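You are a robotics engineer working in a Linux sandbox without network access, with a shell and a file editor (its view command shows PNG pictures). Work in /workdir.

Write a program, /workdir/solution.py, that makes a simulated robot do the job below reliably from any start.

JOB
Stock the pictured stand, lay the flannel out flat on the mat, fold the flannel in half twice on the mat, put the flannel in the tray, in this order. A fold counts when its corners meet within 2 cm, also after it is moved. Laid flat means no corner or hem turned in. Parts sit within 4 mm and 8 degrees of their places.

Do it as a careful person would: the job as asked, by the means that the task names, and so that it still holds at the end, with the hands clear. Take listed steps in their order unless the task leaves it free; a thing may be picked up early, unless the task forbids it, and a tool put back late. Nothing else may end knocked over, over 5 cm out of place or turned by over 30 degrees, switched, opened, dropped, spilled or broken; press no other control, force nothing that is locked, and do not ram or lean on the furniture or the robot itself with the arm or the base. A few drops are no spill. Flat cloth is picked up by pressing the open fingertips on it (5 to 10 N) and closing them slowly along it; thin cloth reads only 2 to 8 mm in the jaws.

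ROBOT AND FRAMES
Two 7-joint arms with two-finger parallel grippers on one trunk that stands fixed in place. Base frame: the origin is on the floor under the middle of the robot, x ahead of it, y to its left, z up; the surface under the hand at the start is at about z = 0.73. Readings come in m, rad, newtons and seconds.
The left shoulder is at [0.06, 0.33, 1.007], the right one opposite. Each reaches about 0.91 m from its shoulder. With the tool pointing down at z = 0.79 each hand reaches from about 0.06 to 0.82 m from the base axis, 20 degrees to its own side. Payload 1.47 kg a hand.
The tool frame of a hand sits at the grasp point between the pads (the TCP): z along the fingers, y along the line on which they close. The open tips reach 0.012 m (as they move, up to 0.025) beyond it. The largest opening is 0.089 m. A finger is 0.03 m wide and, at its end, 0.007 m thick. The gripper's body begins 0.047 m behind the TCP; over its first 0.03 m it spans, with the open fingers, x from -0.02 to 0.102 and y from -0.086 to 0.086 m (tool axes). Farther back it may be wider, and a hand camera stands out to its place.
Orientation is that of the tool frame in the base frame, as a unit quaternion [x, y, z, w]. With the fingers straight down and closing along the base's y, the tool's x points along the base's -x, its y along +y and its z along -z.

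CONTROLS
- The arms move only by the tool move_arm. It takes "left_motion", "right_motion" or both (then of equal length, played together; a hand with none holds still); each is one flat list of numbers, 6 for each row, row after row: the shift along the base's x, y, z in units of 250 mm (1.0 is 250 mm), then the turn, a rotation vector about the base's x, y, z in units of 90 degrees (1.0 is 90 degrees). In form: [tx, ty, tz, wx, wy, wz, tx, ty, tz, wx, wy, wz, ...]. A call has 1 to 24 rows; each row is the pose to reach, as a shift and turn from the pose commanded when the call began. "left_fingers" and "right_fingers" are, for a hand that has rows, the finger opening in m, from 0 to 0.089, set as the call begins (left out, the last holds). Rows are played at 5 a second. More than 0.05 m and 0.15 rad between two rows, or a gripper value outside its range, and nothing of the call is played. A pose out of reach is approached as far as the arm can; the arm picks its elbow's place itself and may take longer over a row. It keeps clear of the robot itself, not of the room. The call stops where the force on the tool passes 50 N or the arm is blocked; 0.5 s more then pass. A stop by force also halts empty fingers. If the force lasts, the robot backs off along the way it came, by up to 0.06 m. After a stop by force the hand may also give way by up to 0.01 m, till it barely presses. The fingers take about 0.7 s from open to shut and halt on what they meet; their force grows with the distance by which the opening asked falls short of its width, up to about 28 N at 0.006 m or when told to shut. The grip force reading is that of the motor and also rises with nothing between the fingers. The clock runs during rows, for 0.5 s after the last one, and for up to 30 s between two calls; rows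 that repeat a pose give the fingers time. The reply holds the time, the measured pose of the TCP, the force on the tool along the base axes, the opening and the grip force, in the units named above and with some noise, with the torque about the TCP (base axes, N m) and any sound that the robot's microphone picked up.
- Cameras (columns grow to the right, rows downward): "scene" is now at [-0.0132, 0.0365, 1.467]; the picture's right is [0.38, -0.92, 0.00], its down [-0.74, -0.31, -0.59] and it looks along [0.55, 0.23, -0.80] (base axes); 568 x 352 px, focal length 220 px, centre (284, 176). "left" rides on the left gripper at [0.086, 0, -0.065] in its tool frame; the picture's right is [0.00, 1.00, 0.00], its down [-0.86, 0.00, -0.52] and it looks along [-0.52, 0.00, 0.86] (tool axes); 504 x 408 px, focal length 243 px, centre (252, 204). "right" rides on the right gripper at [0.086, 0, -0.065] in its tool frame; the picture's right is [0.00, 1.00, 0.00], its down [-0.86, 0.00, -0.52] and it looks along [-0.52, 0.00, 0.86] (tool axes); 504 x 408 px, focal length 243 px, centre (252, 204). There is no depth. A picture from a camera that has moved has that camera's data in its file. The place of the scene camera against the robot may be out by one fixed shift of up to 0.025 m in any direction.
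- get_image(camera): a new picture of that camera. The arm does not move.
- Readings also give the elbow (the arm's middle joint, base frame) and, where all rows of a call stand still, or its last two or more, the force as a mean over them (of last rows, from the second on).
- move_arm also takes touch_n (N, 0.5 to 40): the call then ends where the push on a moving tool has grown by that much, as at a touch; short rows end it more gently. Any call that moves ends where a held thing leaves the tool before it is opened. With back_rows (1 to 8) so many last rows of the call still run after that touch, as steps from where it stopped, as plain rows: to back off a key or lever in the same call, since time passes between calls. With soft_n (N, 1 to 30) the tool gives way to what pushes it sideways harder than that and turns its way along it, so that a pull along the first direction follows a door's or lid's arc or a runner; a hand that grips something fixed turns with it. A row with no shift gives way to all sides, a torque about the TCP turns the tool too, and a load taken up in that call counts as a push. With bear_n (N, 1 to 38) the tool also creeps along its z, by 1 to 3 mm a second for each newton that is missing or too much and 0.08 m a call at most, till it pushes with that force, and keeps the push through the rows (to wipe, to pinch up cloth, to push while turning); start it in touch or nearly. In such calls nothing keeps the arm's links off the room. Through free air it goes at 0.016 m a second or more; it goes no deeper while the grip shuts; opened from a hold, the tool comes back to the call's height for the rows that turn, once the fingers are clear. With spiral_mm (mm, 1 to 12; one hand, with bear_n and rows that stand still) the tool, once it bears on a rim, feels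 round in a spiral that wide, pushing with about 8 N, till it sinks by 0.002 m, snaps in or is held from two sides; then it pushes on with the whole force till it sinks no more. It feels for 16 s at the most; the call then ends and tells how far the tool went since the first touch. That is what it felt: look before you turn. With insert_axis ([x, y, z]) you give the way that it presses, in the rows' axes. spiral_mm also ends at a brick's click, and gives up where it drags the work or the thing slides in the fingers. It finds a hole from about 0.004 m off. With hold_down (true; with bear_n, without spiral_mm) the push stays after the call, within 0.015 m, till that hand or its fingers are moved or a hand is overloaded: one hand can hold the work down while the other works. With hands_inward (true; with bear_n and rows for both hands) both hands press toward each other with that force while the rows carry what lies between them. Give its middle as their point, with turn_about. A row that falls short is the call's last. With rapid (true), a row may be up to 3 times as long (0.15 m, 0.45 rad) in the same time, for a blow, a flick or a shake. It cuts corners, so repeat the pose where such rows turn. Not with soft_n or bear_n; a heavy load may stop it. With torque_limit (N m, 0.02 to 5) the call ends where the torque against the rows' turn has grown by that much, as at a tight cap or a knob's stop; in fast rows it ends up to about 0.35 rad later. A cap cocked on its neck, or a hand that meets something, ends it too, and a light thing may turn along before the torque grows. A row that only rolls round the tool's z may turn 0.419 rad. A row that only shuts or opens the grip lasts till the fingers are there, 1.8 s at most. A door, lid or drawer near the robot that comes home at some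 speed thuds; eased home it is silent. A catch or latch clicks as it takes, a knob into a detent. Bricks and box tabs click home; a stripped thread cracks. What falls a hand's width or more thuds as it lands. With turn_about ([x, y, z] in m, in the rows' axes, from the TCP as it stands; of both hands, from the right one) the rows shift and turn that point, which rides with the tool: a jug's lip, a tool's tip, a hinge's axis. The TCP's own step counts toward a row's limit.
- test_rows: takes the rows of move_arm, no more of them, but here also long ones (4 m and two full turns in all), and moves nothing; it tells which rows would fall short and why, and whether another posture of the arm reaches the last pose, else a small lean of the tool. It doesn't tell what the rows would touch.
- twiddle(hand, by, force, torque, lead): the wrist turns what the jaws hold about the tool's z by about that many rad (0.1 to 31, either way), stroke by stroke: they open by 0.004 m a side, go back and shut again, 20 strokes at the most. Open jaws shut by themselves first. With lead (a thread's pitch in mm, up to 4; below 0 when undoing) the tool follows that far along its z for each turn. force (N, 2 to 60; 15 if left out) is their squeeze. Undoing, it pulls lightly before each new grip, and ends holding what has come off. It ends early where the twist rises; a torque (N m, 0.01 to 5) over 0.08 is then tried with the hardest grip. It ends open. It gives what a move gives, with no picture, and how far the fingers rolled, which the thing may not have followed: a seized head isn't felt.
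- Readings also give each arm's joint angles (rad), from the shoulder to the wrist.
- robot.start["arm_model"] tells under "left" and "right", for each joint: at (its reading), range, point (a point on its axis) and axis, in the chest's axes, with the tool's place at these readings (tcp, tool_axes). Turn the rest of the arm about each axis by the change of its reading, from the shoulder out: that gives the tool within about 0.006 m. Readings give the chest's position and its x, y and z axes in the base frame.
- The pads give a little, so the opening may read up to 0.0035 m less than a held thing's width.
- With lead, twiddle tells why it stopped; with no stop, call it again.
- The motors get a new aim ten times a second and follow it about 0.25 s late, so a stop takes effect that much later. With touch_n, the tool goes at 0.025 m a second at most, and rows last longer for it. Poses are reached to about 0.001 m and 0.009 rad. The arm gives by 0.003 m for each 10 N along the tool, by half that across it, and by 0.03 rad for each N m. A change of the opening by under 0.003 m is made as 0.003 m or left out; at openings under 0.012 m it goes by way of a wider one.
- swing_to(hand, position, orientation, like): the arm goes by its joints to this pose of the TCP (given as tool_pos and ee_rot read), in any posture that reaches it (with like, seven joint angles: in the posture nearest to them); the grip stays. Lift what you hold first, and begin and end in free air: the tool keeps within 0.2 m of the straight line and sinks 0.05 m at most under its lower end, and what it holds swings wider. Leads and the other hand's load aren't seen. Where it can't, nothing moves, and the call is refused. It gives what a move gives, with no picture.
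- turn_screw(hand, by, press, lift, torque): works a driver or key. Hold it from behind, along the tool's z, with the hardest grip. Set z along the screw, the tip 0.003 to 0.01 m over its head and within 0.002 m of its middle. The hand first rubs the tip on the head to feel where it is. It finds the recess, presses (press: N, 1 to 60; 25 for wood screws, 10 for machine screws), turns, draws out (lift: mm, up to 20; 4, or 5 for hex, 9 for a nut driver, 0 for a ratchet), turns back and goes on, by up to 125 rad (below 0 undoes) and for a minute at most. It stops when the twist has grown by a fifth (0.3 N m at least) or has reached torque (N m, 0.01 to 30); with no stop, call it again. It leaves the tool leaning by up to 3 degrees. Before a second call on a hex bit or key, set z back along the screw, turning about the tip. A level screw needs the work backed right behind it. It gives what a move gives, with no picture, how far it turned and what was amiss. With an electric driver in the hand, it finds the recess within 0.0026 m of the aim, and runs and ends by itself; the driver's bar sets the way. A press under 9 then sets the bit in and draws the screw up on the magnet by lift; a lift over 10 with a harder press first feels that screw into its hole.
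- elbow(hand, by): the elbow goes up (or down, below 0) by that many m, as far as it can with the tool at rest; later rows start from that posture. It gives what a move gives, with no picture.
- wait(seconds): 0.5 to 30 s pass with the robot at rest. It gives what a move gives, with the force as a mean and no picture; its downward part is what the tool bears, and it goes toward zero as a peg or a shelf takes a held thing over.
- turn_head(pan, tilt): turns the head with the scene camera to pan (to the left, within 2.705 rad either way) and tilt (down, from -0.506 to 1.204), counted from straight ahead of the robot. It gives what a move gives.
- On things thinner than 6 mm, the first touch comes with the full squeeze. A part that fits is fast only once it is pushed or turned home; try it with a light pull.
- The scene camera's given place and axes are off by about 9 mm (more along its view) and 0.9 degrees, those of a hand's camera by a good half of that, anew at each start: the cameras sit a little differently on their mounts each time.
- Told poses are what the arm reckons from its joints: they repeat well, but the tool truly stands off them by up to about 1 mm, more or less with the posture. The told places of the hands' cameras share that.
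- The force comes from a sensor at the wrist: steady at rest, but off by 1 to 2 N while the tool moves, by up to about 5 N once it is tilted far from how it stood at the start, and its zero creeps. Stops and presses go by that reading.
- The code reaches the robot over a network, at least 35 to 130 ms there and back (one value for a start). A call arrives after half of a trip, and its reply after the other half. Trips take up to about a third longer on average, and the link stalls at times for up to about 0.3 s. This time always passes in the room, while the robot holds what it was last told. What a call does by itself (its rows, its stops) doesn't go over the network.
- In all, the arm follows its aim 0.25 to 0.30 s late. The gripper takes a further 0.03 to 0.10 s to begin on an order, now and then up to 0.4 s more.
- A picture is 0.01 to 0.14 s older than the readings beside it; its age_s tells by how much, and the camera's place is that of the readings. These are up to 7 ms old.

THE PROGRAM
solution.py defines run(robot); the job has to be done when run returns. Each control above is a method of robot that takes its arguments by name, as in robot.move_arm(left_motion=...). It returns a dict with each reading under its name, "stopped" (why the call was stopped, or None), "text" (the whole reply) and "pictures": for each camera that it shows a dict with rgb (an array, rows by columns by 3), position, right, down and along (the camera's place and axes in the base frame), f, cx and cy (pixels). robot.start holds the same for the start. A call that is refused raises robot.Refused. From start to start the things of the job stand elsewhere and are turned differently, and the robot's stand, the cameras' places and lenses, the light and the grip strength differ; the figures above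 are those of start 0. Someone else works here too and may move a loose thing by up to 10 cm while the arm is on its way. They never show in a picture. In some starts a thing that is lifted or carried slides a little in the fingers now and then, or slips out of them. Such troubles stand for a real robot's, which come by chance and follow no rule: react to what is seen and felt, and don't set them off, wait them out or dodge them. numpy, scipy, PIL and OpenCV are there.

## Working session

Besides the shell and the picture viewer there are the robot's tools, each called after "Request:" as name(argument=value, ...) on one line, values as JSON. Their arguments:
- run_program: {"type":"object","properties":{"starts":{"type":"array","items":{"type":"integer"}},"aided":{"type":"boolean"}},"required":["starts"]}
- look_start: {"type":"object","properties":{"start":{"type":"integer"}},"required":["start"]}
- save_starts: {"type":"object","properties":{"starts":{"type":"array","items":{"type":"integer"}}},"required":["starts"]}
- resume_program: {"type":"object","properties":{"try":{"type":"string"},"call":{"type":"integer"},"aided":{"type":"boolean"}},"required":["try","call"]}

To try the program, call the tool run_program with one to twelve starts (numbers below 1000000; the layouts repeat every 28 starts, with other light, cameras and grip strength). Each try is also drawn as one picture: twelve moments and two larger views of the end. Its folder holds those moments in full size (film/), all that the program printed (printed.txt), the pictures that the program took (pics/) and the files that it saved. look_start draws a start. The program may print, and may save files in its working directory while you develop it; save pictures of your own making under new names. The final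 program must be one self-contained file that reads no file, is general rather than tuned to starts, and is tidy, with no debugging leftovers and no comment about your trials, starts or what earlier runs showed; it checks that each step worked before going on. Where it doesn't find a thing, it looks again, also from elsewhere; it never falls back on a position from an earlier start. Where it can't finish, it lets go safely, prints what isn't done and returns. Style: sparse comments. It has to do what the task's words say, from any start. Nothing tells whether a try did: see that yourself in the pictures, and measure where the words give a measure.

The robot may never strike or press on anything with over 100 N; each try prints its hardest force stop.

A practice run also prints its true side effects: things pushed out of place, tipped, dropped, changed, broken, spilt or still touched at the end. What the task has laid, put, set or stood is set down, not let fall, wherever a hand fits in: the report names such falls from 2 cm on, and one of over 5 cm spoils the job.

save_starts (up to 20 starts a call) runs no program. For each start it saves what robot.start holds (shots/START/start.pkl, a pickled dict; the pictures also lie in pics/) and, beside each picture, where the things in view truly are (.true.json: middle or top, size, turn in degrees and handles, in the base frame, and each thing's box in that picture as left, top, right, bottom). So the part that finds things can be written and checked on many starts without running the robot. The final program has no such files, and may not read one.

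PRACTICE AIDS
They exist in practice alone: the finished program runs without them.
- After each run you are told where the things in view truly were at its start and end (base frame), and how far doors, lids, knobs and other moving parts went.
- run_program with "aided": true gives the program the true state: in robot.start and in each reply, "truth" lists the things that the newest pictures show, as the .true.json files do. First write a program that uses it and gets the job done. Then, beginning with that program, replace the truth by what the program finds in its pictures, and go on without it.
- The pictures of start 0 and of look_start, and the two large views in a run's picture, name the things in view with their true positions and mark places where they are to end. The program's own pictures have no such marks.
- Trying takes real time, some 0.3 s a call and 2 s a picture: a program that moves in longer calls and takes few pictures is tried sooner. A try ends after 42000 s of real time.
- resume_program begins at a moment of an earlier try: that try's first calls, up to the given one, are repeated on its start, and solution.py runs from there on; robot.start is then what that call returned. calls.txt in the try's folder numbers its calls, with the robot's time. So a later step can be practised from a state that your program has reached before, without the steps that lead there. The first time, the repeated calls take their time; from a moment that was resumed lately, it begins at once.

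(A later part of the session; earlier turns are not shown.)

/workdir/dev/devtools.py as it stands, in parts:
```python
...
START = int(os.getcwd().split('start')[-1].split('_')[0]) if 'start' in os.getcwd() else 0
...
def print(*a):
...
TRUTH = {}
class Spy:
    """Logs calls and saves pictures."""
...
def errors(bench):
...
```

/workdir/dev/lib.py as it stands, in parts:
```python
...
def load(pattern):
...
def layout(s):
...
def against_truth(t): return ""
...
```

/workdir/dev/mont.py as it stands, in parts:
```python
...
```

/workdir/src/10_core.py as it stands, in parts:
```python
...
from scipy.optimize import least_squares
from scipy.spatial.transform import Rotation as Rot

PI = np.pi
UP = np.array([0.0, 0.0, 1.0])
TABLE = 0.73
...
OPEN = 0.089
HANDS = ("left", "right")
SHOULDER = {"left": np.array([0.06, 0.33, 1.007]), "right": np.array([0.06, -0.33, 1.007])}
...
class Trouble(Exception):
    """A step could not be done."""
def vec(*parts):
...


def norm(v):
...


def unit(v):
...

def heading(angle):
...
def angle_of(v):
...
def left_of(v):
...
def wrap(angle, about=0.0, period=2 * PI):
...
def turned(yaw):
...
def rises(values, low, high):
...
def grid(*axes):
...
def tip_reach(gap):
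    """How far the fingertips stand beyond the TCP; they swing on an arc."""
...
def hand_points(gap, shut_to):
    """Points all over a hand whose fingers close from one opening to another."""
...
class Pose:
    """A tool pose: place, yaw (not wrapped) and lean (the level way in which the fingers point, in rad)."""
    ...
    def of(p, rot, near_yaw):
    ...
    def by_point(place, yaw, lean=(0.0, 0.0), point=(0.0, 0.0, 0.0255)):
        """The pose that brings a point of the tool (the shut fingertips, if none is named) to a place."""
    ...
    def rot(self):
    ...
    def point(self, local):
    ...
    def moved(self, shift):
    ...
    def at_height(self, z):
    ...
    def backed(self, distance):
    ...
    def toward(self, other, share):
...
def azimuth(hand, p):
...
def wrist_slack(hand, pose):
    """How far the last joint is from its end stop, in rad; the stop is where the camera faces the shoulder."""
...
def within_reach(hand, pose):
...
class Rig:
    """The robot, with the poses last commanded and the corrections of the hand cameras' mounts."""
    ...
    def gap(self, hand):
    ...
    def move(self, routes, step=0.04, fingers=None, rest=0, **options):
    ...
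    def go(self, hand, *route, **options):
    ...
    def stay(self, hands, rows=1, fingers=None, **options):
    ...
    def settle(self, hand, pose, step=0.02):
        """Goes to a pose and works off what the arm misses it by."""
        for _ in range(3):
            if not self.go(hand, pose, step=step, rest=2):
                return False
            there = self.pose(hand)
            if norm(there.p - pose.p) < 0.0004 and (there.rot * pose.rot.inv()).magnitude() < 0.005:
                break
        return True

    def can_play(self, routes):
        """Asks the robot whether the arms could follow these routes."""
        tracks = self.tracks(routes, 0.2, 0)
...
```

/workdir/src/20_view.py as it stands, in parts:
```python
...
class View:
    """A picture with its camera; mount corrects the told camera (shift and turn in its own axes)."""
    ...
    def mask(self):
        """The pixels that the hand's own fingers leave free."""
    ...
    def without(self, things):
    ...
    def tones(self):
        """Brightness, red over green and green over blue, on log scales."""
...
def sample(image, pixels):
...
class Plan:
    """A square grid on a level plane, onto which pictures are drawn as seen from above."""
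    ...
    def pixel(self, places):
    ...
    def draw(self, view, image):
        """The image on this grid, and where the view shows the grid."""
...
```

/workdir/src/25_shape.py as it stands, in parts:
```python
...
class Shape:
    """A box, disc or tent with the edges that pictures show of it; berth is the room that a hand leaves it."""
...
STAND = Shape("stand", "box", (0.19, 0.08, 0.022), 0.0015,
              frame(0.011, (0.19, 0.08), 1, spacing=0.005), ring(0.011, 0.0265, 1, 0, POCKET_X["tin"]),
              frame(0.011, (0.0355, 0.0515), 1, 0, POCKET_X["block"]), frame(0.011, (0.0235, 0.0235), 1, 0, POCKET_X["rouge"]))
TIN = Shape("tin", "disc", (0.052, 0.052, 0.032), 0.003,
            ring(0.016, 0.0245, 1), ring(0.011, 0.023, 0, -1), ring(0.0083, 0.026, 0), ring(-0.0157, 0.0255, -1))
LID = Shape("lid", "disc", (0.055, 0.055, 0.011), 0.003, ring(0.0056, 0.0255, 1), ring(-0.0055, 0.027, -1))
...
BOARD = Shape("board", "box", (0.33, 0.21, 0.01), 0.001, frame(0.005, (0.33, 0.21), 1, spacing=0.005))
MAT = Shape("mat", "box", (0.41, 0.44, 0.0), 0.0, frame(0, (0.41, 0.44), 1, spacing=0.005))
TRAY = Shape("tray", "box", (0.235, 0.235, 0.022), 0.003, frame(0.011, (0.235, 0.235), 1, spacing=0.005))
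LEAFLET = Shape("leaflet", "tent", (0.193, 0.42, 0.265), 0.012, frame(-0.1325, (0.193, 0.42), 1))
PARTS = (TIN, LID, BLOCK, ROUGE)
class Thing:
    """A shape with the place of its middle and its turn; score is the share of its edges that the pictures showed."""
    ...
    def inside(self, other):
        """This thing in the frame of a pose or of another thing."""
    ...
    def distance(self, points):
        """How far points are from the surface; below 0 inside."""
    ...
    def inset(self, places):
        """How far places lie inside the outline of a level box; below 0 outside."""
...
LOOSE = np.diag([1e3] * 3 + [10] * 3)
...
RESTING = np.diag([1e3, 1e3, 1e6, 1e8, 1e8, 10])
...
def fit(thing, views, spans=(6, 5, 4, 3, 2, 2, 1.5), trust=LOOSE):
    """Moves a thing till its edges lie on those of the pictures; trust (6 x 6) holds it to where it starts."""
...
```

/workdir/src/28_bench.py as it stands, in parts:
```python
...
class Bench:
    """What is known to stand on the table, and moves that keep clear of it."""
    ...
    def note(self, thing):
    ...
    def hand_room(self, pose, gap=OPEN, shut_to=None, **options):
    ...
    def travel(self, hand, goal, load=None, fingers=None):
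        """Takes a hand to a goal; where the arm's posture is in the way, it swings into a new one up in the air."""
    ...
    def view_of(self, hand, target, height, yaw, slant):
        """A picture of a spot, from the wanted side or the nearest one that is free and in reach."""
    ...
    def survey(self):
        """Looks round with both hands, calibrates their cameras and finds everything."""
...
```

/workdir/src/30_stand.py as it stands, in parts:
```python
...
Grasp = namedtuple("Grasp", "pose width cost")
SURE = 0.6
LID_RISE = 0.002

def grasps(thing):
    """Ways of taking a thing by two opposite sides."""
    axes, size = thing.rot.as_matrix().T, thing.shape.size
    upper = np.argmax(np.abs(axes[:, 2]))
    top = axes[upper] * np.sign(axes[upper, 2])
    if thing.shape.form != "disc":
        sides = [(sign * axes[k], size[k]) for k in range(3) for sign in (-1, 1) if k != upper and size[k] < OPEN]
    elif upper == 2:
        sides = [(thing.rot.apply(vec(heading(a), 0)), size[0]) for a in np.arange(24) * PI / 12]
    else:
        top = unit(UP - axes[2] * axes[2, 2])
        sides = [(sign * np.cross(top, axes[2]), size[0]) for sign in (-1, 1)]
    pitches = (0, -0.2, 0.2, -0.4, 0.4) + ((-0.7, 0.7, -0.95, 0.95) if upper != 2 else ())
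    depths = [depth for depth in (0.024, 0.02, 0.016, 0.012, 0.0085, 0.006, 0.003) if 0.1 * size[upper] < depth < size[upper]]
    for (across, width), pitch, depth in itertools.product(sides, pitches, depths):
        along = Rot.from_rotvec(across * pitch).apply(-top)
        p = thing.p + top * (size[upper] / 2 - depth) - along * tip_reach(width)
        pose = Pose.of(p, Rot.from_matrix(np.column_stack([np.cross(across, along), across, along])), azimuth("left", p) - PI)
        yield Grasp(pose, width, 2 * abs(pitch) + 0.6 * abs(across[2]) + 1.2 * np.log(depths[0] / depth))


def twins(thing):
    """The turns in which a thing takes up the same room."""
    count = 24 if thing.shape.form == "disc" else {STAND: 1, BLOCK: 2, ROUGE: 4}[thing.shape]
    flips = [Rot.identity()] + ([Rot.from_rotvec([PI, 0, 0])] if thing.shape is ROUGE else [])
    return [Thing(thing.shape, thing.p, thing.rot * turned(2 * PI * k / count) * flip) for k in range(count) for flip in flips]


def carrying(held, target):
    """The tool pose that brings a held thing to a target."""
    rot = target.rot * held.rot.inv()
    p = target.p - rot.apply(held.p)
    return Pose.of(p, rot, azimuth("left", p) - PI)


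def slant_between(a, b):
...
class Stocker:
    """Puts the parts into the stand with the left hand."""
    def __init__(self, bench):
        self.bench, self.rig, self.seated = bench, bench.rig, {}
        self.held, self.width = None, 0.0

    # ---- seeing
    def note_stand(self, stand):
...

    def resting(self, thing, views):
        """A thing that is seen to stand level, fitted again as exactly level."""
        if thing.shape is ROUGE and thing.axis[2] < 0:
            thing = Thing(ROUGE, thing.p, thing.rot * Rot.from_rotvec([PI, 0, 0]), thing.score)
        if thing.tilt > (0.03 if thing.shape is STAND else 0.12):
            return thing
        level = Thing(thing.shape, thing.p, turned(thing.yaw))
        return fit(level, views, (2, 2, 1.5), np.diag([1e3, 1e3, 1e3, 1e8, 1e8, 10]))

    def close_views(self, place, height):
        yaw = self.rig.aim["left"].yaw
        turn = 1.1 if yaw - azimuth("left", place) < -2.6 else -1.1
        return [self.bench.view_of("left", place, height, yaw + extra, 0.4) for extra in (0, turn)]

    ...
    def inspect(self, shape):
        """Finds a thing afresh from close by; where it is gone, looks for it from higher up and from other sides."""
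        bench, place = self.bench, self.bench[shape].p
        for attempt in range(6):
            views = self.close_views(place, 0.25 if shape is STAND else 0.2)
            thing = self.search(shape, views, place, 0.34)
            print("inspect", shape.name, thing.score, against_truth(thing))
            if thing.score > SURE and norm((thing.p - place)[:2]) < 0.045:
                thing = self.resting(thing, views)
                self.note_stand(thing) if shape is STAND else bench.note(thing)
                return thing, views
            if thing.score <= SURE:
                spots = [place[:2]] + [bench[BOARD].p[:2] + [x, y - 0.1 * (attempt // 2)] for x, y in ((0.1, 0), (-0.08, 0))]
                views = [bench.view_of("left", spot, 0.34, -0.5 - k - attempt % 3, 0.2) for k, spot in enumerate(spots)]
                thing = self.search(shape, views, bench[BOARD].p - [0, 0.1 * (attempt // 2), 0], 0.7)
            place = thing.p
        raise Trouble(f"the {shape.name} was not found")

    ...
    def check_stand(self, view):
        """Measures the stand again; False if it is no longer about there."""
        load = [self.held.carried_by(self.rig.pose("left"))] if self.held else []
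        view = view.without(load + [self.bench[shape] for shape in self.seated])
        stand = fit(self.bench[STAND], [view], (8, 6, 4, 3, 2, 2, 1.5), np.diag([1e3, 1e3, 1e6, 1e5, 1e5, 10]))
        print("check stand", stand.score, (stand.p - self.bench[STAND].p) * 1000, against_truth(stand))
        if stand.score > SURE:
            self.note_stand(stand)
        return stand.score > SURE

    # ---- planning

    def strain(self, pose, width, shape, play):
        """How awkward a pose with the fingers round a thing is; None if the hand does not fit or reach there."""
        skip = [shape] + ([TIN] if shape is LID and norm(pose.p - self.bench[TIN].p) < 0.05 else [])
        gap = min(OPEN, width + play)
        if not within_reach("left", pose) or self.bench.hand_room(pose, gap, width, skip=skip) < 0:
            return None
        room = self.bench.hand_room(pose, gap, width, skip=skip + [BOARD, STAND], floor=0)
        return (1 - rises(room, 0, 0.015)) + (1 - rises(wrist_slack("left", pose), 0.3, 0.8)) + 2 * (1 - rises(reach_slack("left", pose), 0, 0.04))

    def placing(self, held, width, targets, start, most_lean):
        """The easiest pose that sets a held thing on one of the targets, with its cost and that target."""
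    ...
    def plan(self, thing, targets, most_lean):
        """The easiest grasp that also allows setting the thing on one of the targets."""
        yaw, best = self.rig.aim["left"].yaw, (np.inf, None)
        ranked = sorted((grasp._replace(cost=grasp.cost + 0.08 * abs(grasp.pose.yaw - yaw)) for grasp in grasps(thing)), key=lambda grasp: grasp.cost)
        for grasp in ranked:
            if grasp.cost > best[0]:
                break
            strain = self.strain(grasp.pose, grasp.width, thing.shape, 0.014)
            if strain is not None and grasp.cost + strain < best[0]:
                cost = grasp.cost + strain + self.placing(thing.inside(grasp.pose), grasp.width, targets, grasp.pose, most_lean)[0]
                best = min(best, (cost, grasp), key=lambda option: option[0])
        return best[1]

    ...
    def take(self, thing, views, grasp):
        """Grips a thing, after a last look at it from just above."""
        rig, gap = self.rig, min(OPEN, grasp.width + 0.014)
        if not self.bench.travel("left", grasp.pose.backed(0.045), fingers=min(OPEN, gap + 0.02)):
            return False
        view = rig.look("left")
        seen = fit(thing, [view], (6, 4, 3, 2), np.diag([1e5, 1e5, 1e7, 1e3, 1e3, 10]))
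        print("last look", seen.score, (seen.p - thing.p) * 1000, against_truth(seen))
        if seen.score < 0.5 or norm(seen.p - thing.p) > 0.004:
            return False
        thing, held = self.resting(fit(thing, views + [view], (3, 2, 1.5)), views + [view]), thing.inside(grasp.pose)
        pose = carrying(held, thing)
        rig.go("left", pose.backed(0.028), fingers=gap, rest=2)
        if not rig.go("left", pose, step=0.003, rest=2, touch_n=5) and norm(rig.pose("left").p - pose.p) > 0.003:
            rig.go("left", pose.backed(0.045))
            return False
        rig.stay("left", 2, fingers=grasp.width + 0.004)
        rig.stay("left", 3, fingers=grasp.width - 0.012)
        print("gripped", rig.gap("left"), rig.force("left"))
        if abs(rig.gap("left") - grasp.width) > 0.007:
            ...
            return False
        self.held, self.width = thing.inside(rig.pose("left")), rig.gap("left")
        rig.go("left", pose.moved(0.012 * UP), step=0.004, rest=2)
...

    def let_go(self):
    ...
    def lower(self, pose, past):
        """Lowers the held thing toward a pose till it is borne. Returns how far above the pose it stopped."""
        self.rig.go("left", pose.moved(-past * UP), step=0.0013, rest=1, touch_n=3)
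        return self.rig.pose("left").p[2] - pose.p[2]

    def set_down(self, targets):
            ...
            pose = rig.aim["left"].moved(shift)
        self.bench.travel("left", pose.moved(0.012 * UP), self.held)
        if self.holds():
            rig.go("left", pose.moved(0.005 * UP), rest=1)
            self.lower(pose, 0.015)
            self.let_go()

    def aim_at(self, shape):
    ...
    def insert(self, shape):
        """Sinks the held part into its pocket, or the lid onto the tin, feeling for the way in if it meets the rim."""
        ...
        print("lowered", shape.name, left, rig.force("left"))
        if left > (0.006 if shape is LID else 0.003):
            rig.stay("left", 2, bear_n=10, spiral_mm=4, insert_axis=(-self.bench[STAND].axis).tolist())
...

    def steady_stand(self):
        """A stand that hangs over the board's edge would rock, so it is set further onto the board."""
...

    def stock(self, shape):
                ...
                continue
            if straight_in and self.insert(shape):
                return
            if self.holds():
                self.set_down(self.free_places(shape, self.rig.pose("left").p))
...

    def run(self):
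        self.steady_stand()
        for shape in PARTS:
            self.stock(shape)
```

```bash
cd /workdir && python3 - <<'E'
S='src/30_stand.py'
s=open(S).read()
def sub(old,new):
    global s
    assert s.count(old)==1,(s.count(old),old); s=s.replace(old,new)
def between(a,b,new):
    global s
    i=s.index(a); j=s.index(b,i); s=s[:i]+new+s[j:]
sub('LID_RISE = 0.002','LID_RISE = 0.005')
between('    pitches = (0,','def twins','''    pitches = (0, -0.2, 0.2, -0.4, 0.4) + ((-0.7, 0.7, -0.95, 0.95) if upper != 2 else ())
    depths = [depth for depth in (0.024, 0.02, 0.016, 0.012, 0.0085, 0.006, 0.003) if 0.1 * size[upper] < depth < size[upper]]
    sides = [(across, width, 0.6 * abs(across[2])) for across, width in sides] + [
        (unit(across * [1, 1, 0]), width, 1 + 5 * abs(across[2])) for across, width in sides if 0.05 < abs(across[2]) < 0.35]
    for (across, width, cost), pitch, depth in itertools.product(sides, pitches, depths):
        along = Rot.from_rotvec(across * pitch).apply(-unit(top - across * (top @ across)))
        p = thing.p + top * (size[upper] / 2 - depth) - along * tip_reach(width)
        pose = Pose.of(p, Rot.from_matrix(np.column_stack([np.cross(across, along), across, along])), azimuth("left", p) - PI)
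        yield Grasp(pose, width, cost + 2 * abs(pitch) + 1.2 * np.log(depths[0] / depth))


def gripped(thing, pose):
    """A thing in the tool's frame, once the pads have squared it up."""
    held = thing.inside(pose)
    axes = held.rot.as_matrix().T
    across = axes[np.argmax(np.abs(axes[:, 1]))]
    if thing.shape.form == "disc":
        across = unit([0, 1, 0] - axes[2] * axes[2, 1])
    return Thing(thing.shape, held.p * [1, 0, 1], Rot.from_rotvec(np.cross(across, [0, np.sign(across[1]), 0])) * held.rot)


''')
sub('''        self.held, self.width = None, 0.0
''','''        self.held, self.width, self.shunned = None, 0.0, []
''')
between('    def resting(self','    def close_views','')
sub('''                thing = self.resting(thing, views)
''','')
sub('''    # ---- planning
''','''    def sits(self, shape, views):
        """Whether the pictures show the top of a part where it belongs."""
        seat, others = self.seat(shape), [self.bench[other] for other in self.seated if other is not shape]
        top = Shape(shape.name, shape.form, shape.size, 0, shape.edges[shape.edges[:, 2] > (-1 if shape is LID else 0)])
        nearer = [view.without(thing for thing in others if thing.shape is not TIN and norm(thing.p - view.eye) < norm(seat.p - view.eye)) for view in views]
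        seen = fit(Thing(top, seat.p, seat.rot), nearer, (5, 4, 3, 2, 1.5), np.diag([1e5, 1e5, 1e6, 3e3, 3e3, 100]))
        print("sits", shape.name, seen.score, (seen.p - seat.p) * 1000, np.degrees(slant_between(seen, seat)), against_truth(seat))
        return seen.score > 0.5 and norm(seen.p - seat.p) < 0.004 and slant_between(seen, seat) < 0.12

    # ---- planning
''')
sub('''        room = self.bench.hand_room(pose, gap, width, skip=skip + [BOARD, STAND], floor=0)
        return (1 -''','''        room = self.bench.hand_room(pose, gap, width, skip=skip + [BOARD, STAND], floor=0)
        failed = sum(norm(pose.p - other.p) < 0.02 and (pose.rot * other.rot.inv()).magnitude() < 0.35 for other in self.shunned)
        return 2 * failed + (1 -''')
sub('self.placing(thing.inside(grasp.pose), grasp.width','self.placing(gripped(thing, grasp.pose), grasp.width')
between('        if not self.bench.travel("left", grasp.pose.backed','        rig.stay("left", 2, fingers=grasp.width + 0.004)','''        if not self.bench.travel("left", grasp.pose.backed(0.045), fingers=min(OPEN, gap + 0.02)):
            self.shunned.append(grasp.pose)
            return False
        view = rig.look("left")
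        seen = fit(thing, [view], (6, 4, 3, 2), np.diag([1e5, 1e5, 1e7, 1e3, 1e3, 10]))
        print("last look", seen.score, (seen.p - thing.p) * 1000, against_truth(seen))
        if seen.score < 0.5 or norm(seen.p - thing.p) > 0.004:
            return False
        thing, held = fit(thing, views + [view], (3, 2, 1.5), RESTING if thing.level else LOOSE), thing.inside(grasp.pose)
        pose = carrying(held, thing)
        rig.go("left", pose.backed(0.028), fingers=gap, rest=2)
        if not rig.go("left", pose, step=0.004, rest=2, touch_n=5) and norm(rig.pose("left").p - pose.p) > 0.003:
            self.shunned.append(grasp.pose)
            rig.go("left", grasp.pose.backed(0.045))
            return False
''')
sub('''        self.held, self.width = thing.inside(rig.pose("left")), rig.gap("left")''','''        self.held, self.width = gripped(thing, rig.pose("left")), rig.gap("left")''')
sub('''        self.bench.travel("left", pose.moved(0.012 * UP), self.held)
        if self.holds():
            rig.go("left", pose.moved(0.005 * UP), rest=1)
            self.lower(pose, 0.015)
            self.let_go()
''','''        arrived = self.bench.travel("left", pose.moved(0.012 * UP), self.held)
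        if self.holds():
            self.lower(pose if arrived else rig.pose("left"), 0.015 if arrived else 0.15)
            self.let_go()
''')
sub('''step=0.0013, rest=1, touch_n=3)''','''step=max(0.0013, past / 40), rest=1, touch_n=3)''')
between('        if left > (0.006 if shape is LID','    def steady_stand','''        if left > 0.0035:
            rig.stay("left", 2, bear_n=10, spiral_mm=4, insert_axis=(-self.bench[STAND].axis).tolist())
            left = rig.pose("left").p[2] - pose.p[2]
            print("spiral", left, rig.sounds)
        if left > 0.0035:
            rig.go("left", rig.pose("left").moved(0.02 * UP), step=0.005, rest=2)
            return False
        if self.holds():
            self.let_go()
        self.seated[shape] = self.seat(shape).inside(self.bench[STAND])
        self.note_stand(self.bench[STAND])
        view = rig.look("left")
        if self.check_stand(view) and self.sits(shape, [view]) or self.sits(shape, self.inspect(STAND)[1]):
            return True
        del self.seated[shape]
        return False

    def press_lid(self):
        """Presses the middle of the lid with the shut fingertips till it snaps home."""
        rig = self.rig
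        for attempt in range(3):
            if "snap" in rig.sounds:
                return True
            if attempt and not self.sits(LID, self.inspect(STAND)[1]):
                return False
            top, yaw = self.bench[LID].point(UP * LID.size[2] / 2), rig.aim["left"].yaw
            poses = [Pose.by_point(top, yaw + turn, lean * unit((top - SHOULDER["left"])[:2])) for lean, turn in grid((0, 0.15, 0.3), (0, 1, -1, 2, -2))]
            pose = next((pose for pose in poses if self.strain(pose, 0.0, LID, 0.0) is not None), poses[0])
            if self.bench.travel("left", pose.moved(0.015 * UP), fingers=0):
                rig.go("left", pose.moved(-0.006 * UP), step=0.002, rest=1, touch_n=4)
                print("lid touch", rig.pose("left").p[2] - pose.p[2])
                for force in (15, 27, 38, 38):
                    if "snap" not in rig.sounds:
                        rig.stay("left", 5, bear_n=force, insert_axis=[0, 0, -1])
                        print("press", force, rig.pose("left").p[2] - pose.p[2], rig.force("left"), rig.sounds)
                rig.go("left", pose.moved(0.03 * UP), step=0.01, rest=2)
        return "snap" in rig.sounds or self.sits(LID, self.inspect(STAND)[1])

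''')
sub('''            if straight_in and self.insert(shape):
                return
''','''            self.rig.sounds = ""
            if straight_in and self.insert(shape):
                if shape is not LID or self.press_lid():
                    return
                del self.seated[LID]
''')
sub('''        for shape in PARTS:
            self.stock(shape)
''','''        for _ in range(3):
            for shape in PARTS:
                if shape not in self.seated:
                    self.stock(shape)
            views = self.inspect(STAND)[1]
            self.seated = {shape: part for shape, part in self.seated.items() if shape is TIN or self.sits(shape, views)}
            if len(self.seated) == len(PARTS):
                return
        raise Trouble("the parts do not stay in their places")
''')
open(S,'w').write(s)
E
cat > src/40_cloth.py <<'E'


# ---------------------------------------------------------------- the flannel

Tip = namedtuple("Tip", "p index angle ways")
Pinch = namedtuple("Pinch", "hand pose tip end_yaw cost")
SIDE = 0.3
CLOTH_TOP = TABLE + 0.002
PINCH_GAP = 0.036
PINCH_IN = 0.022
PINCH_ALONG = 0.014
LAY_IN = 0.03
FOLD_IN = 0.035
FOLD_HEIGHT = 0.09
FOLD_TOWARD = False
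PACKET_GAP = 0.05
PACKET_IN = 0.025


def purple(view):
    """Above 0 where a pixel has the flannel's colour."""
    _, red, green = view.tones.transpose(2, 0, 1)
    return np.minimum(red - green - 0.4, 3 * np.minimum(-green - 0.1, red + 0.03))


def crossing(first, second):
    """Where the lines through two runs of points cross."""
    normals = [np.linalg.svd(points - points.mean(0))[2][1] for points in (first, second)]
    return np.linalg.lstsq(normals, [normal @ points.mean(0) for normal, points in zip(normals, (first, second))], rcond=None)[0]


class Outline:
    """The flannel's outline on the table as one picture shows it, counter-clockwise."""
    STEP = 0.002

    def __init__(self, view, middle, size=0.9, z=CLOTH_TOP):
        self.view, self.plan = view, Plan(middle, size, 0.0012, z)
        image, seen = self.plan.draw(view, purple(view))
        labels, count = ndimage.label(ndimage.binary_opening((image > 0) & seen, iterations=1))
        sizes = np.bincount(labels.ravel(), minlength=2)[1:]
        self.mask = ndimage.binary_fill_holes(labels == np.argmax(sizes) + 1)
        self.area, self.tips = self.mask.sum() * self.plan.cell ** 2, []
        self.found = self.whole = self.area > 0.0008
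        if self.found:
            self.trace(cv2.distanceTransform(np.pad(seen[1:-1, 1:-1], 1).astype(np.uint8), cv2.DIST_L2, 3) * self.plan.cell)

    def trace(self, margin):
        pixels = max(cv2.findContours(self.mask.astype(np.uint8), cv2.RETR_EXTERNAL, cv2.CHAIN_APPROX_NONE)[0], key=len)[:, 0]
        points = ndimage.gaussian_filter1d(self.plan.place(pixels), 1.0, axis=0, mode="wrap")
        points = points if cv2.contourArea(points.astype(np.float32), True) > 0 else points[::-1]
        run = vec(0, np.cumsum(norm(np.roll(points, -1, 0) - points)))
        self.points = np.column_stack([np.interp(np.arange(0, run[-1], self.STEP), run, vec(column, column[0])) for column in points.T])
        self.inside = self.plan.places[self.mask][::7]
        self.middle = self.inside.mean(0)
        open_view = sample(margin, self.plan.pixel(self.points)[None])[0] > 0.005
        self.whole = open_view.all()
        ahead, behind = (np.roll(self.points, -k, 0) - self.points for k in (14, -14))
        angles = (angle_of(behind.T) - angle_of(ahead.T)) % (2 * PI)
        sharpest = (angles == ndimage.minimum_filter1d(angles, 15, mode="wrap")) & ndimage.minimum_filter1d(open_view, 15, mode="wrap")
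        self.tips = [self.tip_at(index, angles[index]) for index in np.flatnonzero(sharpest & (angles < 2.5))]

    def tip_at(self, index, angle):
        legs = {side: self.points[(index + side * np.arange(3, 18)) % len(self.points)] for side in (1, -1)}
        p, sharp = self.points[index], crossing(*legs.values())
        p = sharp if norm(sharp - p) < 0.005 else p
        return Tip(p, index, angle, {side: unit(leg[6:].mean(0) - p) for side, leg in legs.items()})

    def covers(self, place):
        return sample(self.mask.astype(np.uint8), self.plan.pixel(place)[None, None])[0, 0] > 0

    @cached_property
    def box(self):
        """The corners of the smallest rectangle round the outline, counter-clockwise."""
        corners = cv2.boxPoints(cv2.minAreaRect(self.points.astype(np.float32))).astype(float)
        return corners[np.argsort(angle_of((corners - self.middle).T))]

    @cached_property
    def corners(self):
        return np.array([self.tip_at(np.argmin(norm(self.points - corner)), PI / 2).p for corner in self.box])

    @property
    def sides(self):
        return norm(np.roll(self.corners, -1, 0) - self.corners)

    def is_flat(self):
        diagonals = norm(self.corners[:2] - self.corners[2:])
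        return self.whole and self.area > 0.955 * SIDE ** 2 and self.sides.min() > SIDE - 0.013 and diagonals.min() > 1.414 * SIDE - 0.014

    def hems(self):
        """Pairs of tips that may be the two ends of a hem, the likeliest first, each with a cost."""
        found, count = [], len(self.points)
        for a, b in itertools.permutations(self.tips, 2):
            length = norm(b.p - a.p)
            if (b.index - a.index) % count < 0.55 * count and 0.1 < length < SIDE + 0.02:
                outside = np.mean((self.inside - a.p) @ left_of(unit(b.p - a.p)) < -0.004)
                blunt = sum(2 * rises(tip.angle, 1.65, 2.5) + 0.5 * abs(tip.angle - PI / 2) * self.area / SIDE ** 2 for tip in (a, b))
                found.append((blunt + 8 * outside + abs(SIDE - length) / 0.06, a, b))
        return sorted(found, key=lambda hem: hem[0])


def apart(first, second):
    """The room between the two hands at these poses."""
    a, b = (pose.point(hand_points(PINCH_GAP, 0)) for pose in (first, second))
    return cKDTree(a).query(b)[0].min()


def other_hand(hand):
    return HANDS[hand == "left"]


class Folder:
    """Spreads the flannel, folds it and lays it in the tray."""
    WAITING = {"left": (0.36, 0.5), "right": (0.33, -0.17)}

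    def __init__(self, bench):
        self.bench, self.rig = bench, bench.rig
        self.place, self.holding = bench[MAT].p[:2], set()

    # ---- seeing

    def park(self, hand):
        pose = Pose(vec(self.WAITING[hand], TABLE + 0.22), -2.0 if hand == "left" else -1.2)
        if norm(self.rig.aim[hand].p - pose.p) > 0.02:
            self.bench.travel(hand, pose)

    def look(self, height=0.42):
        """The whole outline from above; where it is cut off or missing, the hand looks again from elsewhere."""
        self.park("right")
        mat, place = self.bench[MAT].p[:2], self.place
        for attempt, shift in enumerate([(0, 0), (0, 0), (0.05, -0.15), (-0.1, 0.15), (0.1, 0.1), (-0.1, -0.1)]):
            outline = Outline(self.bench.view_of("left", place, height + 0.02 * attempt, -PI / 2, 0.12), place)
            if outline.whole:
                self.place = outline.middle
                print("outline %.3f" % (outline.area / SIDE ** 2), outline.sides, outline.corners.tolist().__repr__() if 0 else "", cloth_truth())
                return outline
            place, height = outline.middle if outline.found else mat + shift, 0.42
        raise Trouble("the flannel was not found")

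    # ---- planning

    def spot(self):
        """The middle and the yaw of the most open square of the mat."""
        bench, options = self.bench, []
        rim = np.array([vec(place, 0.008) for place in grid(*[np.linspace(-SIDE / 2, SIDE / 2, 13)] * 2) if np.abs(place).max() > 0.149])
        for x, y, yaw in grid(np.arange(-0.055, 0.03, 0.005), np.arange(-0.07, 0.071, 0.005), np.arange(-0.2, 0.21, 0.05)):
            points = turned(yaw).apply(rim) + bench[MAT].p + [x, y, 0]
            rooms = [bench[MAT].inset(points).min() + 0.008] + [bench[shape].distance(points).min() - need for shape, need in
                                                                 ((TRAY, 0), (BOARD, -0.003), (STAND, 0), (LEAFLET, 0.02))]
            strain = max(0, norm(points[:, :2] - SHOULDER["right"][:2]).min() - 0.42) + max(0, points[:, 0].max() - 0.57)
            options.append((sum(np.exp(-np.array(rooms) / 0.012)) + 1.5 * strain + 0.3 * abs(yaw), points[:, :2].mean(0), yaw))
        return min(options, key=lambda option: option[0])[1:]

    def fits(self, hand, pose, gap=PINCH_GAP):
        return within_reach(hand, pose) and self.bench.hand_room(pose, gap, 0, floor=0, skip=[BOARD] * (self.bench[BOARD].inset(pose.p)[0] > 0)) > 0

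    def pinch_at(self, tip, side):
        """Where to pinch a tip, and the way that the fingers' width then points into the cloth.

        A flat corner is pinched across the hem that leaves it on the given side, a rolled one across its point."""
        rolled = 1 - rises(tip.angle, 0.9, 1.35)
        way = angle_of(tip.ways[side]) + side * rolled * tip.angle / 2
        inward = PINCH_IN * (1 - rolled) * min(1, np.tan(min(tip.angle, 1.5)) * PINCH_ALONG / PINCH_IN + 0.3)
        return tip.p + heading(way) * (PINCH_ALONG + 0.006 * rolled) + side * inward * left_of(heading(way)), way, rolled

    def pinches(self, hand, tip, side, facing):
        """Ways of pinching a tip; facing is the way (not wrapped) in which its hem will point once it is lifted."""
        place, way, rolled = self.pinch_at(tip, side)
        for twist, flip in grid((0, 0.35 * side, -0.35 * side, 0.75 * side, 1.2 * side), (0, PI)):
            pose = Pose.by_point(vec(place, CLOTH_TOP), wrap(way + twist + flip, azimuth(hand, place) - PI))
            end_yaw = wrap(facing + twist + flip + side * rolled * PI / 4, pose.yaw + wrap(facing - angle_of(tip.ways[side])))
            if self.fits(hand, pose):
                yield Pinch(hand, pose, (tip, side), end_yaw, 1.2 * abs(twist) + 0.1 * (flip > 0) + 0.12 * abs(end_yaw - pose.yaw))

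    def laying(self, spot, end_yaws, spacing):
        """The hands' routes that trail the hanging flannel onto the mat, from its far side toward the robot."""
        (middle, yaw), half = spot, SIDE / 2
        path = [(half - 0.08, 0.3, 0.45), (half + 0.04, 0.3, 0.65), (half + 0.025, 0.255, 0.62), (0.04, 0.14, 0.4),
                (LAY_IN - half + 0.025, 0.028, 0.15), (LAY_IN - half, 0.008, 0.1)]
        return {hand: [Pose.by_point(vec(middle + ahead * heading(yaw) + sign * spacing / 2 * left_of(heading(yaw)), TABLE + up), end_yaws[hand],
                                     lean * heading(yaw)) for ahead, up, lean in path] for hand, sign in zip(HANDS, (1, -1))}

    def choose(self, outline, spot):
        """The best pinches at the two ends of a hem, the sharper tip first."""
        best = (np.inf, None)
        for cost, a, b in outline.hems():
            for first, second in (HANDS, HANDS[::-1]):
                if cost > best[0]:
                    break
                facing = {"left": spot[1] - PI / 2, "right": spot[1] + PI / 2}
                for pair in itertools.product(self.pinches(first, a, 1, facing[first]), list(self.pinches(second, b, -1, facing[second]))):
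                    total = cost + sum(pinch.cost for pinch in pair) + 0.2 * (first == "right") + 3 * (abs(wrap(angle_of(b.p - a.p) - facing[first])) > 1.9)
                    if total < best[0]:
                        routes = self.laying(spot, {pinch.hand: pinch.end_yaw for pinch in pair}, max(0.2, norm(b.p - a.p) - 0.03))
                        if all(wrist_slack(hand, pose) > 0.15 for hand in HANDS for pose in routes[hand]) and apart(*(route[0] for route in routes.values())) > 0.02:
                            best = (total, sorted(pair, key=lambda pinch: pinch.tip[0].angle))
        print("choose", best[0], best[1] and [(p.hand, p.pose.p, p.pose.yaw, p.end_yaw, p.tip[0].angle) for p in best[1]])
        return best[1]

    # ---- handling

    def holds(self, *hands):
        return all(self.rig.gap(hand) > 0.0006 for hand in hands)

    def approach(self, pinch):
        """Goes over a pinch and looks once more. Returns the pose to pinch at, or None if the cloth is no longer there."""
        hand, pose, (tip, side) = pinch.hand, pinch.pose, pinch.tip
        if not self.bench.travel(hand, pose.moved(0.07 * UP), fingers=PINCH_GAP):
            return None
        near = Outline(self.rig.look(hand), tip.p, 0.2)
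        alike = [other for other in near.tips if norm(other.p - tip.p) < 0.035 and other.ways[side] @ tip.ways[side] > 0.7 and other.angle < tip.angle + 0.5]
        if alike:
            seen = min(alike, key=lambda other: norm(other.p - tip.p))
            print("near", hand, (seen.p - tip.p) * 1000, seen.angle - tip.angle)
            shifted = pose.moved(vec(seen.p - tip.p, 0))
            return shifted if self.fits(hand, shifted) else pose
        print("near: no tip", hand, near.covers(pose.p[:2]))
        return pose if near.covers(pose.p[:2]) else None

    def pinch(self, hand, pose, gap=PINCH_GAP, press=6):
        """Presses the open fingertips on the cloth and closes them slowly. Returns whether cloth is between them."""
        rig = self.rig
        rig.go(hand, pose.moved(0.012 * UP), fingers=gap, step=0.02, rest=2)
        rig.go(hand, pose.moved(-0.006 * UP), step=0.003, touch_n=3)
        rig.stay(hand, 1, bear_n=press)
        trace = [rig.pose(hand).p[2], rig.force(hand)[2]]
        for opening in np.linspace(gap, 0.012, int(gap / 0.011) + 1)[1:]:
            rig.stay(hand, 1, fingers=opening, bear_n=press)
            trace += [rig.pose(hand).p[2], rig.force(hand)[2]]
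        rig.stay(hand, 2, fingers=0)
        trace += [rig.pose(hand).p[2], rig.force(hand)[2]]
        rig.go(hand, pose.moved(0.008 * UP), step=0.005, rest=1)
        print("pinch", hand, np.array(trace), rig.gap(hand))
        if self.holds(hand):
            self.holding.add(hand)
        else:
            rig.go(hand, pose.moved(0.04 * UP), fingers=gap)
        return hand in self.holding

    def release(self, ways=None, gap=0.03):
        """Opens the hands and draws them off the cloth, each along its way and up."""
        rig, hands = self.rig, sorted(self.holding)
        if hands:
            rig.stay(hands, 2, fingers=gap)
            ways = {hand: vec(ways[hand], 0) if ways else np.zeros(3) for hand in hands}
            rig.move({hand: [rig.aim[hand].moved(0.02 * ways[hand] + 0.008 * UP), rig.aim[hand].moved(0.035 * ways[hand] + 0.07 * UP)] for hand in hands},
                     step=0.012, rest=1)
        self.holding = set()

    def put_down(self):
        """Lowers whatever cloth the hands still hold onto the mat, trailing it toward the robot, and lets go."""
        rig, near = self.rig, self.bench[MAT].p[0] - 0.13
        routes = {}
        for hand in self.holding:
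            here = rig.pose(hand)
            tips = here.point([0, 0, 0.0255])
            routes[hand] = [Pose.by_point(vec(max(min(near, tips[0]), tips[0] - (tips[2] - TABLE)), tips[1], TABLE + 0.03), here.yaw)]
        if routes:
            rig.move(routes, step=0.025, rest=1)
        self.release()

    def take_hem(self, pair):
        """Pinches one tip, draws it aside if the other hand needs the room, and pinches the other."""
        first, second = pair
        if apart(self.rig.aim[second.hand], first.pose) < 0.1:
            self.park(second.hand)
        pose = self.approach(first)
        if pose is None or not self.pinch(first.hand, pose):
            return False
        away = unit((pose.p - second.pose.p) * [1, 1, 0])
        spots = [Pose.by_point(pose.point([0, 0, 0.0255]) + away * shift + 0.03 * UP * (shift > 0), pose.yaw, -lean * away[:2])
                 for shift, lean in grid(np.arange(0, 0.13, 0.02), (0, 0.3))]
        spot = next((spot for spot in spots if self.fits(first.hand, spot.moved(0.005 * UP), 0) and
                     min(apart(spot, second.pose.moved(up * UP)) for up in (0, 0.07)) > 0.035), None)
        if spot is None or not self.rig.go(first.hand, spot.moved(0.008 * UP), step=0.02, rest=1):
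            return False
        for _ in range(2):
            pose = self.approach(second)
            if pose is not None and self.pinch(second.hand, pose):
                return True
        return False

    def lay(self, pair, spot):
        """Lifts the held hem, draws it taut and lays the flannel on the spot."""
        rig, end_yaws = self.rig, {pinch.hand: pinch.end_yaw for pinch in pair}
        here = {hand: rig.aim[hand] for hand in HANDS}
        tips = [here[hand].point([0, 0, 0.0255]) for hand in HANDS]
        span = (tips[0] - tips[1])[:2]
        spacing = np.clip(norm(span), 0.2, SIDE - 2 * PINCH_ALONG - 0.008)
        top = {hand: route[0] for hand, route in self.laying(spot, end_yaws, spacing).items()}
        turn, routes = wrap(spot[1] + PI / 2 - angle_of(span)), {hand: [] for hand in HANDS}
        for share, rise in ((0, 0.2), (0.15, 0.45), (0.4, 0.7), (0.7, 0.9), (1, 1)):
            between = [here[hand].toward(top[hand], share) for hand in HANDS]
            middle = np.mean([pose.point([0, 0, 0.0255]) for pose in between], 0)[:2]
            across = heading(angle_of(span) + share * turn) * (spacing + (1 - rise) * (norm(span) - spacing)) / 2
            for hand, pose, sign in zip(HANDS, between, (1, -1)):
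                routes[hand].append(Pose.by_point(vec(middle + sign * across, TABLE + 0.3 * rise), pose.yaw, pose.lean))
        if not (rig.move(routes, step=0.035, rest=2) and self.holds(*HANDS)):
            return False
        rig.move({hand: route[:1] for hand, route in self.laying(spot, end_yaws, SIDE - 0.01).items()}, step=0.003, touch_n=2.5)
        print("stretched", spacing, norm(rig.pose("left").p - rig.pose("right").p), rig.force("left"), rig.force("right"), rig.gap("left"), rig.gap("right"))
        spacing = norm(rig.pose("left").p - rig.pose("right").p) - 0.003
        routes = self.laying(spot, end_yaws, spacing)
        if not (rig.move({hand: route[:2] for hand, route in routes.items()}, step=0.025, rest=3) and self.holds(*HANDS)):
            return False
        debug_look(self, "hang")
        if not rig.move({hand: route[2:] for hand, route in routes.items()}, step=0.022, rest=2):
            return False
        debug_look(self, "laid")
        self.release({hand: -heading(spot[1]) for hand in HANDS})
        return True

    def spread(self):
        for _ in range(6):
            outline = self.look()
            if outline.is_flat():
                return outline
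            spot = self.spot()
            print("spot", spot)
            pair = self.choose(outline, spot)
            if pair and self.take_hem(pair):
                self.lay(pair, spot)
            self.put_down()
        raise Trouble("the flannel could not be laid flat")

    # ---- folding

    def arc(self, start, end, yaw, lean):
        """A hand's route over the fold, low enough not to drag the lower layer."""
        back = unit(start - end)
        return [Pose.by_point(vec(start + (end - start) * share, TABLE + 0.012 + FOLD_HEIGHT * np.sin(PI * share ** 0.85)), yaw, back * lean * share)
                for share in np.linspace(0.04, 1, 13)]

    def fold_plan(self, grips):
        """Pinches and routes for (hand, start, end) grips, with the most lean toward the crease that there is room for."""
        plans = []
        for hand, start, end in grips:
            options = []
            for lean, flip in grid((0.6, 0.45, 0.3, 0.15, 0, -0.15, -0.3), (-PI / 2, PI / 2)):
                pose = Pose.by_point(vec(start, CLOTH_TOP), wrap(angle_of(end - start) + flip, azimuth(hand, start) - PI))
                route = self.arc(start, end, pose.yaw, lean)
                if self.fits(hand, pose) and all(self.fits(hand, step) for step in route[::3]):
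                    options.append((0.6 - lean + 0.03 * abs(pose.yaw - self.rig.aim[hand].yaw), hand, pose, route))
            if not options:
                return None
            plans.append(min(options, key=lambda option: option[0]))
        return plans

    def fold(self, plans):
        rig = self.rig
        for _, hand, pose, _ in plans:
            if not (self.bench.travel(hand, pose.moved(0.05 * UP), fingers=PINCH_GAP) and self.pinch(hand, pose)):
                return False
        if not rig.move({hand: route for _, hand, _, route in plans}, step=0.03, rest=2):
            return False
        debug_look(self, "over")
        self.release({hand: unit((route[-1].point([0, 0, 0.0255]) - pose.p)[:2]) for _, hand, pose, route in plans})
        return True

    def first_fold(self, outline):
        corners = outline.corners
        near = np.argmin(corners[:, 0] + np.roll(corners[:, 0], -1))
        near_left, near_right, far_right, far_left = np.roll(corners, -near, 0)
        ways = [[("left", near_left, far_left, near_right), ("right", near_right, far_right, near_left)],
                [("left", far_left, near_left, far_right), ("right", far_right, near_right, far_left)]]
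        for way in ways[::-1] if FOLD_TOWARD else ways:
            plans = self.fold_plan([(hand, a + unit(b - a) * PINCH_IN + unit(c - a) * PINCH_ALONG, b + unit(a - b) * FOLD_IN + unit(c - a) * PINCH_ALONG)
                                    for hand, a, b, c in way])
            print("fold plan", plans and [(p[0], p[1], p[2].p, p[2].yaw, p[3][-1].lean) for p in plans])
            if plans:
                return self.fold(plans)

    def second_fold(self, outline):
        corners = np.roll(outline.box, -np.argmin(outline.sides), 0)
        ends = [corners[:2].mean(0), corners[2:].mean(0)]
        options = [self.fold_plan([(hand, a + unit(b - a) * PINCH_IN, b + unit(a - b) * FOLD_IN)]) for hand in HANDS for a, b in (ends, ends[::-1])]
        plans = min((plans for plans in options if plans), key=lambda plans: plans[0][0])
        print("fold plan", [(p[0], p[1], p[2].p, p[2].yaw, p[3][-1].lean) for p in plans])
        if plans[0][1] == "right":
            self.park("left")
        return self.fold(plans)
E
sed -i 's/^from scipy.spatial.transform import Rotation as Rot/from scipy.spatial import cKDTree\n&/' src/10_core.py
cat >> dev/devtools.py <<'E'
def cloth_truth():
    t = TRUTH.get('flannel')
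    if not t: return ''
    return 'open %s top %s own %s' % (t['lies_open'], t['top_z'], ' '.join('%d,%d,%d' % tuple(np.round((np.array(c) - [0, 0, .73]) * 1000)) for c in t['own_corners']))
def debug_look(folder, tag):
    if not TRUTH: return
    def call():
        for h in (sorted(folder.holding) or HANDS): folder.rig.look(h)
    call.__code__ = call.__code__.replace(co_name='dbg' + tag)
    call()
    print(tag, cloth_truth(), [folder.rig.pose(h).point([0, 0, .0255]) for h in sorted(folder.holding)], [folder.rig.gap(h) for h in sorted(folder.holding)])
E
cat >> dev/lib.py <<'E'
def cloth_truth(): return ''
E
cat > dev/exp_c1.py <<'E'

def run(robot):
    global PINCH_GAP, PINCH_IN, FOLD_TOWARD, LAY_IN, FOLD_IN
    rig = Rig(Spy(robot)); bench = Bench(rig)
    var = START // 28
    try:
        bench.survey()
        print(errors(bench), '\nwall', bench.wall - bench[MAT].p[1], rig.mount)
        if var == 9:
            Stocker(bench).run()
            rig.go('left', rig.aim['left'].at_height(0.95))
        else:
            PINCH_GAP, PINCH_IN = [(0.036, 0.022), (0.036, 0.012), (0.028, 0.018), (0.046, 0.028)][var % 4]
            FOLD_TOWARD = var >= 4
            f = Folder(bench)
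            o = f.spread()
            f.first_fold(o); f.put_down()
            o = f.look(0.36)
            f.second_fold(o); f.put_down()
            f.look(0.25)
        print('DONE', rig.now['t'])
    except Exception:
        import traceback; print(traceback.format_exc())
E
cat > dev/t_cloth.py <<'E'
import sys; sys.path.insert(0,'/workdir/dev')
from lib import *
def th(shape,t,dy=0): return Thing(shape,np.array(t.get('centre',t.get('top')),float),turned(np.radians(t['yaw']+dy)))
class R: pass
def bench_of(s):
    T=layout(s); b=Bench(R()); b.rig.aim={'left':Pose((.4,.4,1),-1.6),'right':Pose((.33,-.17,1),-1.2)}
    b.note(th(MAT,T.get('mat',{'centre':[.45,.195,.73],'yaw':-90}),90))
    tr=T.get('tray',T.get('cloth tray')); b.note(Thing(TRAY,vec(tr.get('centre',tr.get('top'))[:2],.741),turned(np.radians(tr['yaw']))))
    b.note(th(LEAFLET,T.get('leaflet',{'centre':[.85,.2,.863],'yaw':-90}),90))
    b.note(th(BOARD,T.get('polishing board',{'centre':[.42,b[MAT].p[1]+.34,.735],'yaw':90}),90))
    b.note(th(STAND,T['polishing stand']))
    return b
if __name__=='__main__':
  for run in sorted(glob.glob('runs/008_*')+glob.glob('runs/009_*')):
    r=int(run.split('start')[1])
    if '009' in run and r in (1,4,7,13): continue
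    f=Folder(bench_of(r)); t=time.time(); spot=f.spot(); t1=time.time()
    for p in load(run+'/p*_right_*.pkl')[::-1]:
        o=Outline(View(p,np.zeros(6)),f.place)
        if o.whole: break
    print(r,o.whole,'%.2f'%(o.area/.09),spot[0]-f.place,round(spot[1],2),[(round(c,2),a.p.round(2).tolist(),b.p.round(2).tolist()) for c,a,b in o.hems()[:2]],np.array(layout(r)['flannel']['own_corners'])[[3,0],:2].tolist())
    f.choose(o,spot); print('   t %.1f %.1f'%(t1-t,time.time()-t1))
E
python3 dev/t_cloth.py 2>&1 | sed 's/np.float64//g; s/array//g' | cut -c1-250
```

```text
1 True 0.30 [-0.03   0.045] -0.05 [((2.26), [0.53, 0.14], [0.55, 0.34]), ((2.73), [0.55, 0.34], [0.37, 0.26])] [[0.544, 0.308], [0.367, 0.249]]
Traceback (most recent call last):
  File "/workdir/dev/t_cloth.py", line 22, in <module>
    f.choose(o,spot); print('   t %.1f %.1f'%(t1-t,time.time()-t1))
    ~~~~~~~~^^^^^^^^
  File "/workdir/src/40_cloth.py", line 190, in choose
    for pair in itertools.product(self.pinches(first, a, 1, facing[first]), list(self.pinches(second, b, -1, facing[second]))):
                ~~~~~~~~~~~~~~~~~^^^^^^^^^^^^^^^^^^^^^^^^^^^^^^^^^^^^^^^^^^^^^^^^^^^^^^^^^^^^^^^^^^^^^^^^^^^^^^^^^^^^^^^^^^^^^
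  File "/workdir/src/40_cloth.py", line 171, in pinches
    if self.fits(hand, pose):
       ~~~~~~~~~^^^^^^^^^^^^
  File "/workdir/src/40_cloth.py", line 154, in fits
    return within_reach(hand, pose) and self.bench.hand_room(pose, gap, 0, floor=0, skip=[BOARD] * (self.bench[BOARD].inset(pose.p)[0] > 0)) > 0
                                                                                         ~~~~~~~~^~~~~~~~~~~~~~~~~~~~~~~~~~~~~~~~~~~~~~~~~~
TypeError: can't multiply sequence by non-int of type 'numpy.bool'
```

```bash
cd /workdir && python3 - <<'E'
S='src/40_cloth.py'
s=open(S).read()
def sub(old,new):
    global s
    assert s.count(old)==1,(s.count(old),old); s=s.replace(old,new)
sub('''floor=0, skip=[BOARD] * (self.bench[BOARD].inset(pose.p)[0] > 0)) > 0''','''floor=0) > 0''')
sub('''                blunt = sum(2 * rises(tip.angle, 1.65, 2.5) + 0.5 * abs(tip.angle - PI / 2) * self.area / SIDE ** 2 for tip in (a, b))
''','''                likeliest = np.interp(self.area / SIDE ** 2, (0.35, 0.7), (0.6, PI / 2))
                blunt = sum(2 * rises(tip.angle, 1.65, 2.5) + 0.8 * abs(tip.angle - likeliest) for tip in (a, b))
''')
open(S,'w').write(s)
E
python3 dev/t_cloth.py 2>&1 | sed 's/np.float64//g; s/array//g' | python3 -c "
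import sys,re
for l in sys.stdin: print(re.sub(r'(\.\d\d\d)\d+',r'\1',l)[:220],end='')"
```

```text
1 True 0.30 [-0.03   0.045] -0.05 [((3.72), [0.53, 0.14], [0.55, 0.34]), ((4.09), [0.37, 0.26], [0.53, 0.14])] [[0.544, 0.308], [0.367, 0.249]]
choose 3.971 [('right', ([0.512, 0.152, 0.757]), -4.852, (-4.752), (1.344)), ('left', ([0.531, 0.320, 0.757]), -1.324, (-1.620), (1.762))]
   t 0.9 0.2
10 False 0.40 [-0.02  0.  ] -0.0 [((3.39), [0.44, 0.4], [0.57, 0.21]), ((5.65), [0.44, 0.4], [0.51, 0.26])] [[0.647, 0.417], [0.439, 0.368]]
choose inf None
   t 1.0 0.6
13 True 0.35 [-0.035 -0.05 ] -0.0 [((4.16), [0.53, 0.13], [0.63, 0.29]), ((4.57), [0.63, 0.29], [0.38, 0.3])] [[0.553, 0.316], [0.378, 0.275]]
choose 5.379 [('right', ([0.543, 0.144, 0.757]), -1.406, (-1.844), (1.193)), ('left', ([0.403, 0.290, 0.757]), -1.406, (-1.570), (2.066))]
   t 1.0 0.2
15 True 0.25 [-0.015 -0.02 ] -0.0 [((5.15), [0.57, 0.2], [0.53, 0.36]), ((5.35), [0.53, 0.36], [0.38, 0.25])] [[0.514, 0.351], [0.376, 0.248]]
choose 5.663 [('right', ([0.404, 0.258, 0.757]), -1.812, (-1.570), (1.689)), ('left', ([0.515, 0.334, 0.757]), -3.078, (-1.570), (1.982))]
   t 0.9 0.2
22 True 0.33 [-0.035  0.05 ] -0.0 [((3.45), [0.31, 0.13], [0.48, -0.0]), ((4.18), [0.57, 0.17], [0.31, 0.13])] [[0.481, 0.194], [0.307, 0.129]]
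choose 3.663 [('right', ([0.503, 0.014, 0.757]), -4.688, (-4.712), (1.452)), ('left', ([0.334, 0.143 , 0.757]), -3.790, (-4.712), (1.465))]
   t 1.0 0.2
27 True 0.31 [-0.055  0.07 ] -0.0 [((2.09), [0.53, 0.37], [0.34, 0.21]), ((2.78), [0.55, 0.16], [0.53, 0.37])] [[0.477, 0.353], [0.332, 0.216]]
choose 2.682 [('right', ([0.357, 0.220, 0.757]), -2.425, (-2.356), (0.896)), ('left', ([0.538, 0.35  , 0.757]), -1.497, (-0.938), (1.188))]
   t 1.0 0.2
4 True 0.35 [-0.02   0.035] -0.0 [((3.35), [0.36, 0.25], [0.52, 0.14]), ((4.27), [0.54, 0.35], [0.36, 0.25])] [[0.536, 0.344], [0.355, 0.249]]
choose 3.626 [('left', ([0.374, 0.264, 0.757]), -3.222, (-4.643), (1.310)), ('right', ([0.544, 0.158, 0.757]), -4.643, (-4.712), (1.511))]
   t 1.1 0.2
7 True 0.42 [-0.015 -0.01 ] -0.0 [((3.11), [0.37, 0.29], [0.56, 0.15]), ((4.16), [0.57, 0.37], [0.37, 0.29])] [[0.56, 0.377], [0.364, 0.293]]
choose 7.333 [('left', ([0.383, 0.310, 0.757]), -2.958, (-4.712), (1.382)), ('right', ([0.450, 0.218, 0.757]), -4.386, (-4.712), (2.477))]
   t 1.1 0.3
0 True 0.37 [-0.025 -0.04 ] -0.0 [((3.97), [0.48, 0.36], [0.35, 0.21]), ((5.24), [0.35, 0.21], [0.55, 0.16])] [[0.491, 0.354], [0.351, 0.205]]
choose 4.123 [('right', ([0.372, 0.217 , 0.757]), -1.896, (-1.739), (1.253)), ('left', ([0.500, 0.343, 0.757]), -1.902, (-1.570), (1.933))]
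   t 1.2 0.2
11 True 0.28 [-0.025  0.04 ] -0.0 [((3.54), [0.62, 0.26], [0.56, 0.46]), ((5.08), [0.56, 0.46], [0.41, 0.35])] [[0.558, 0.435], [0.417, 0.348]]
choose inf None
   t 1.1 0.4
```

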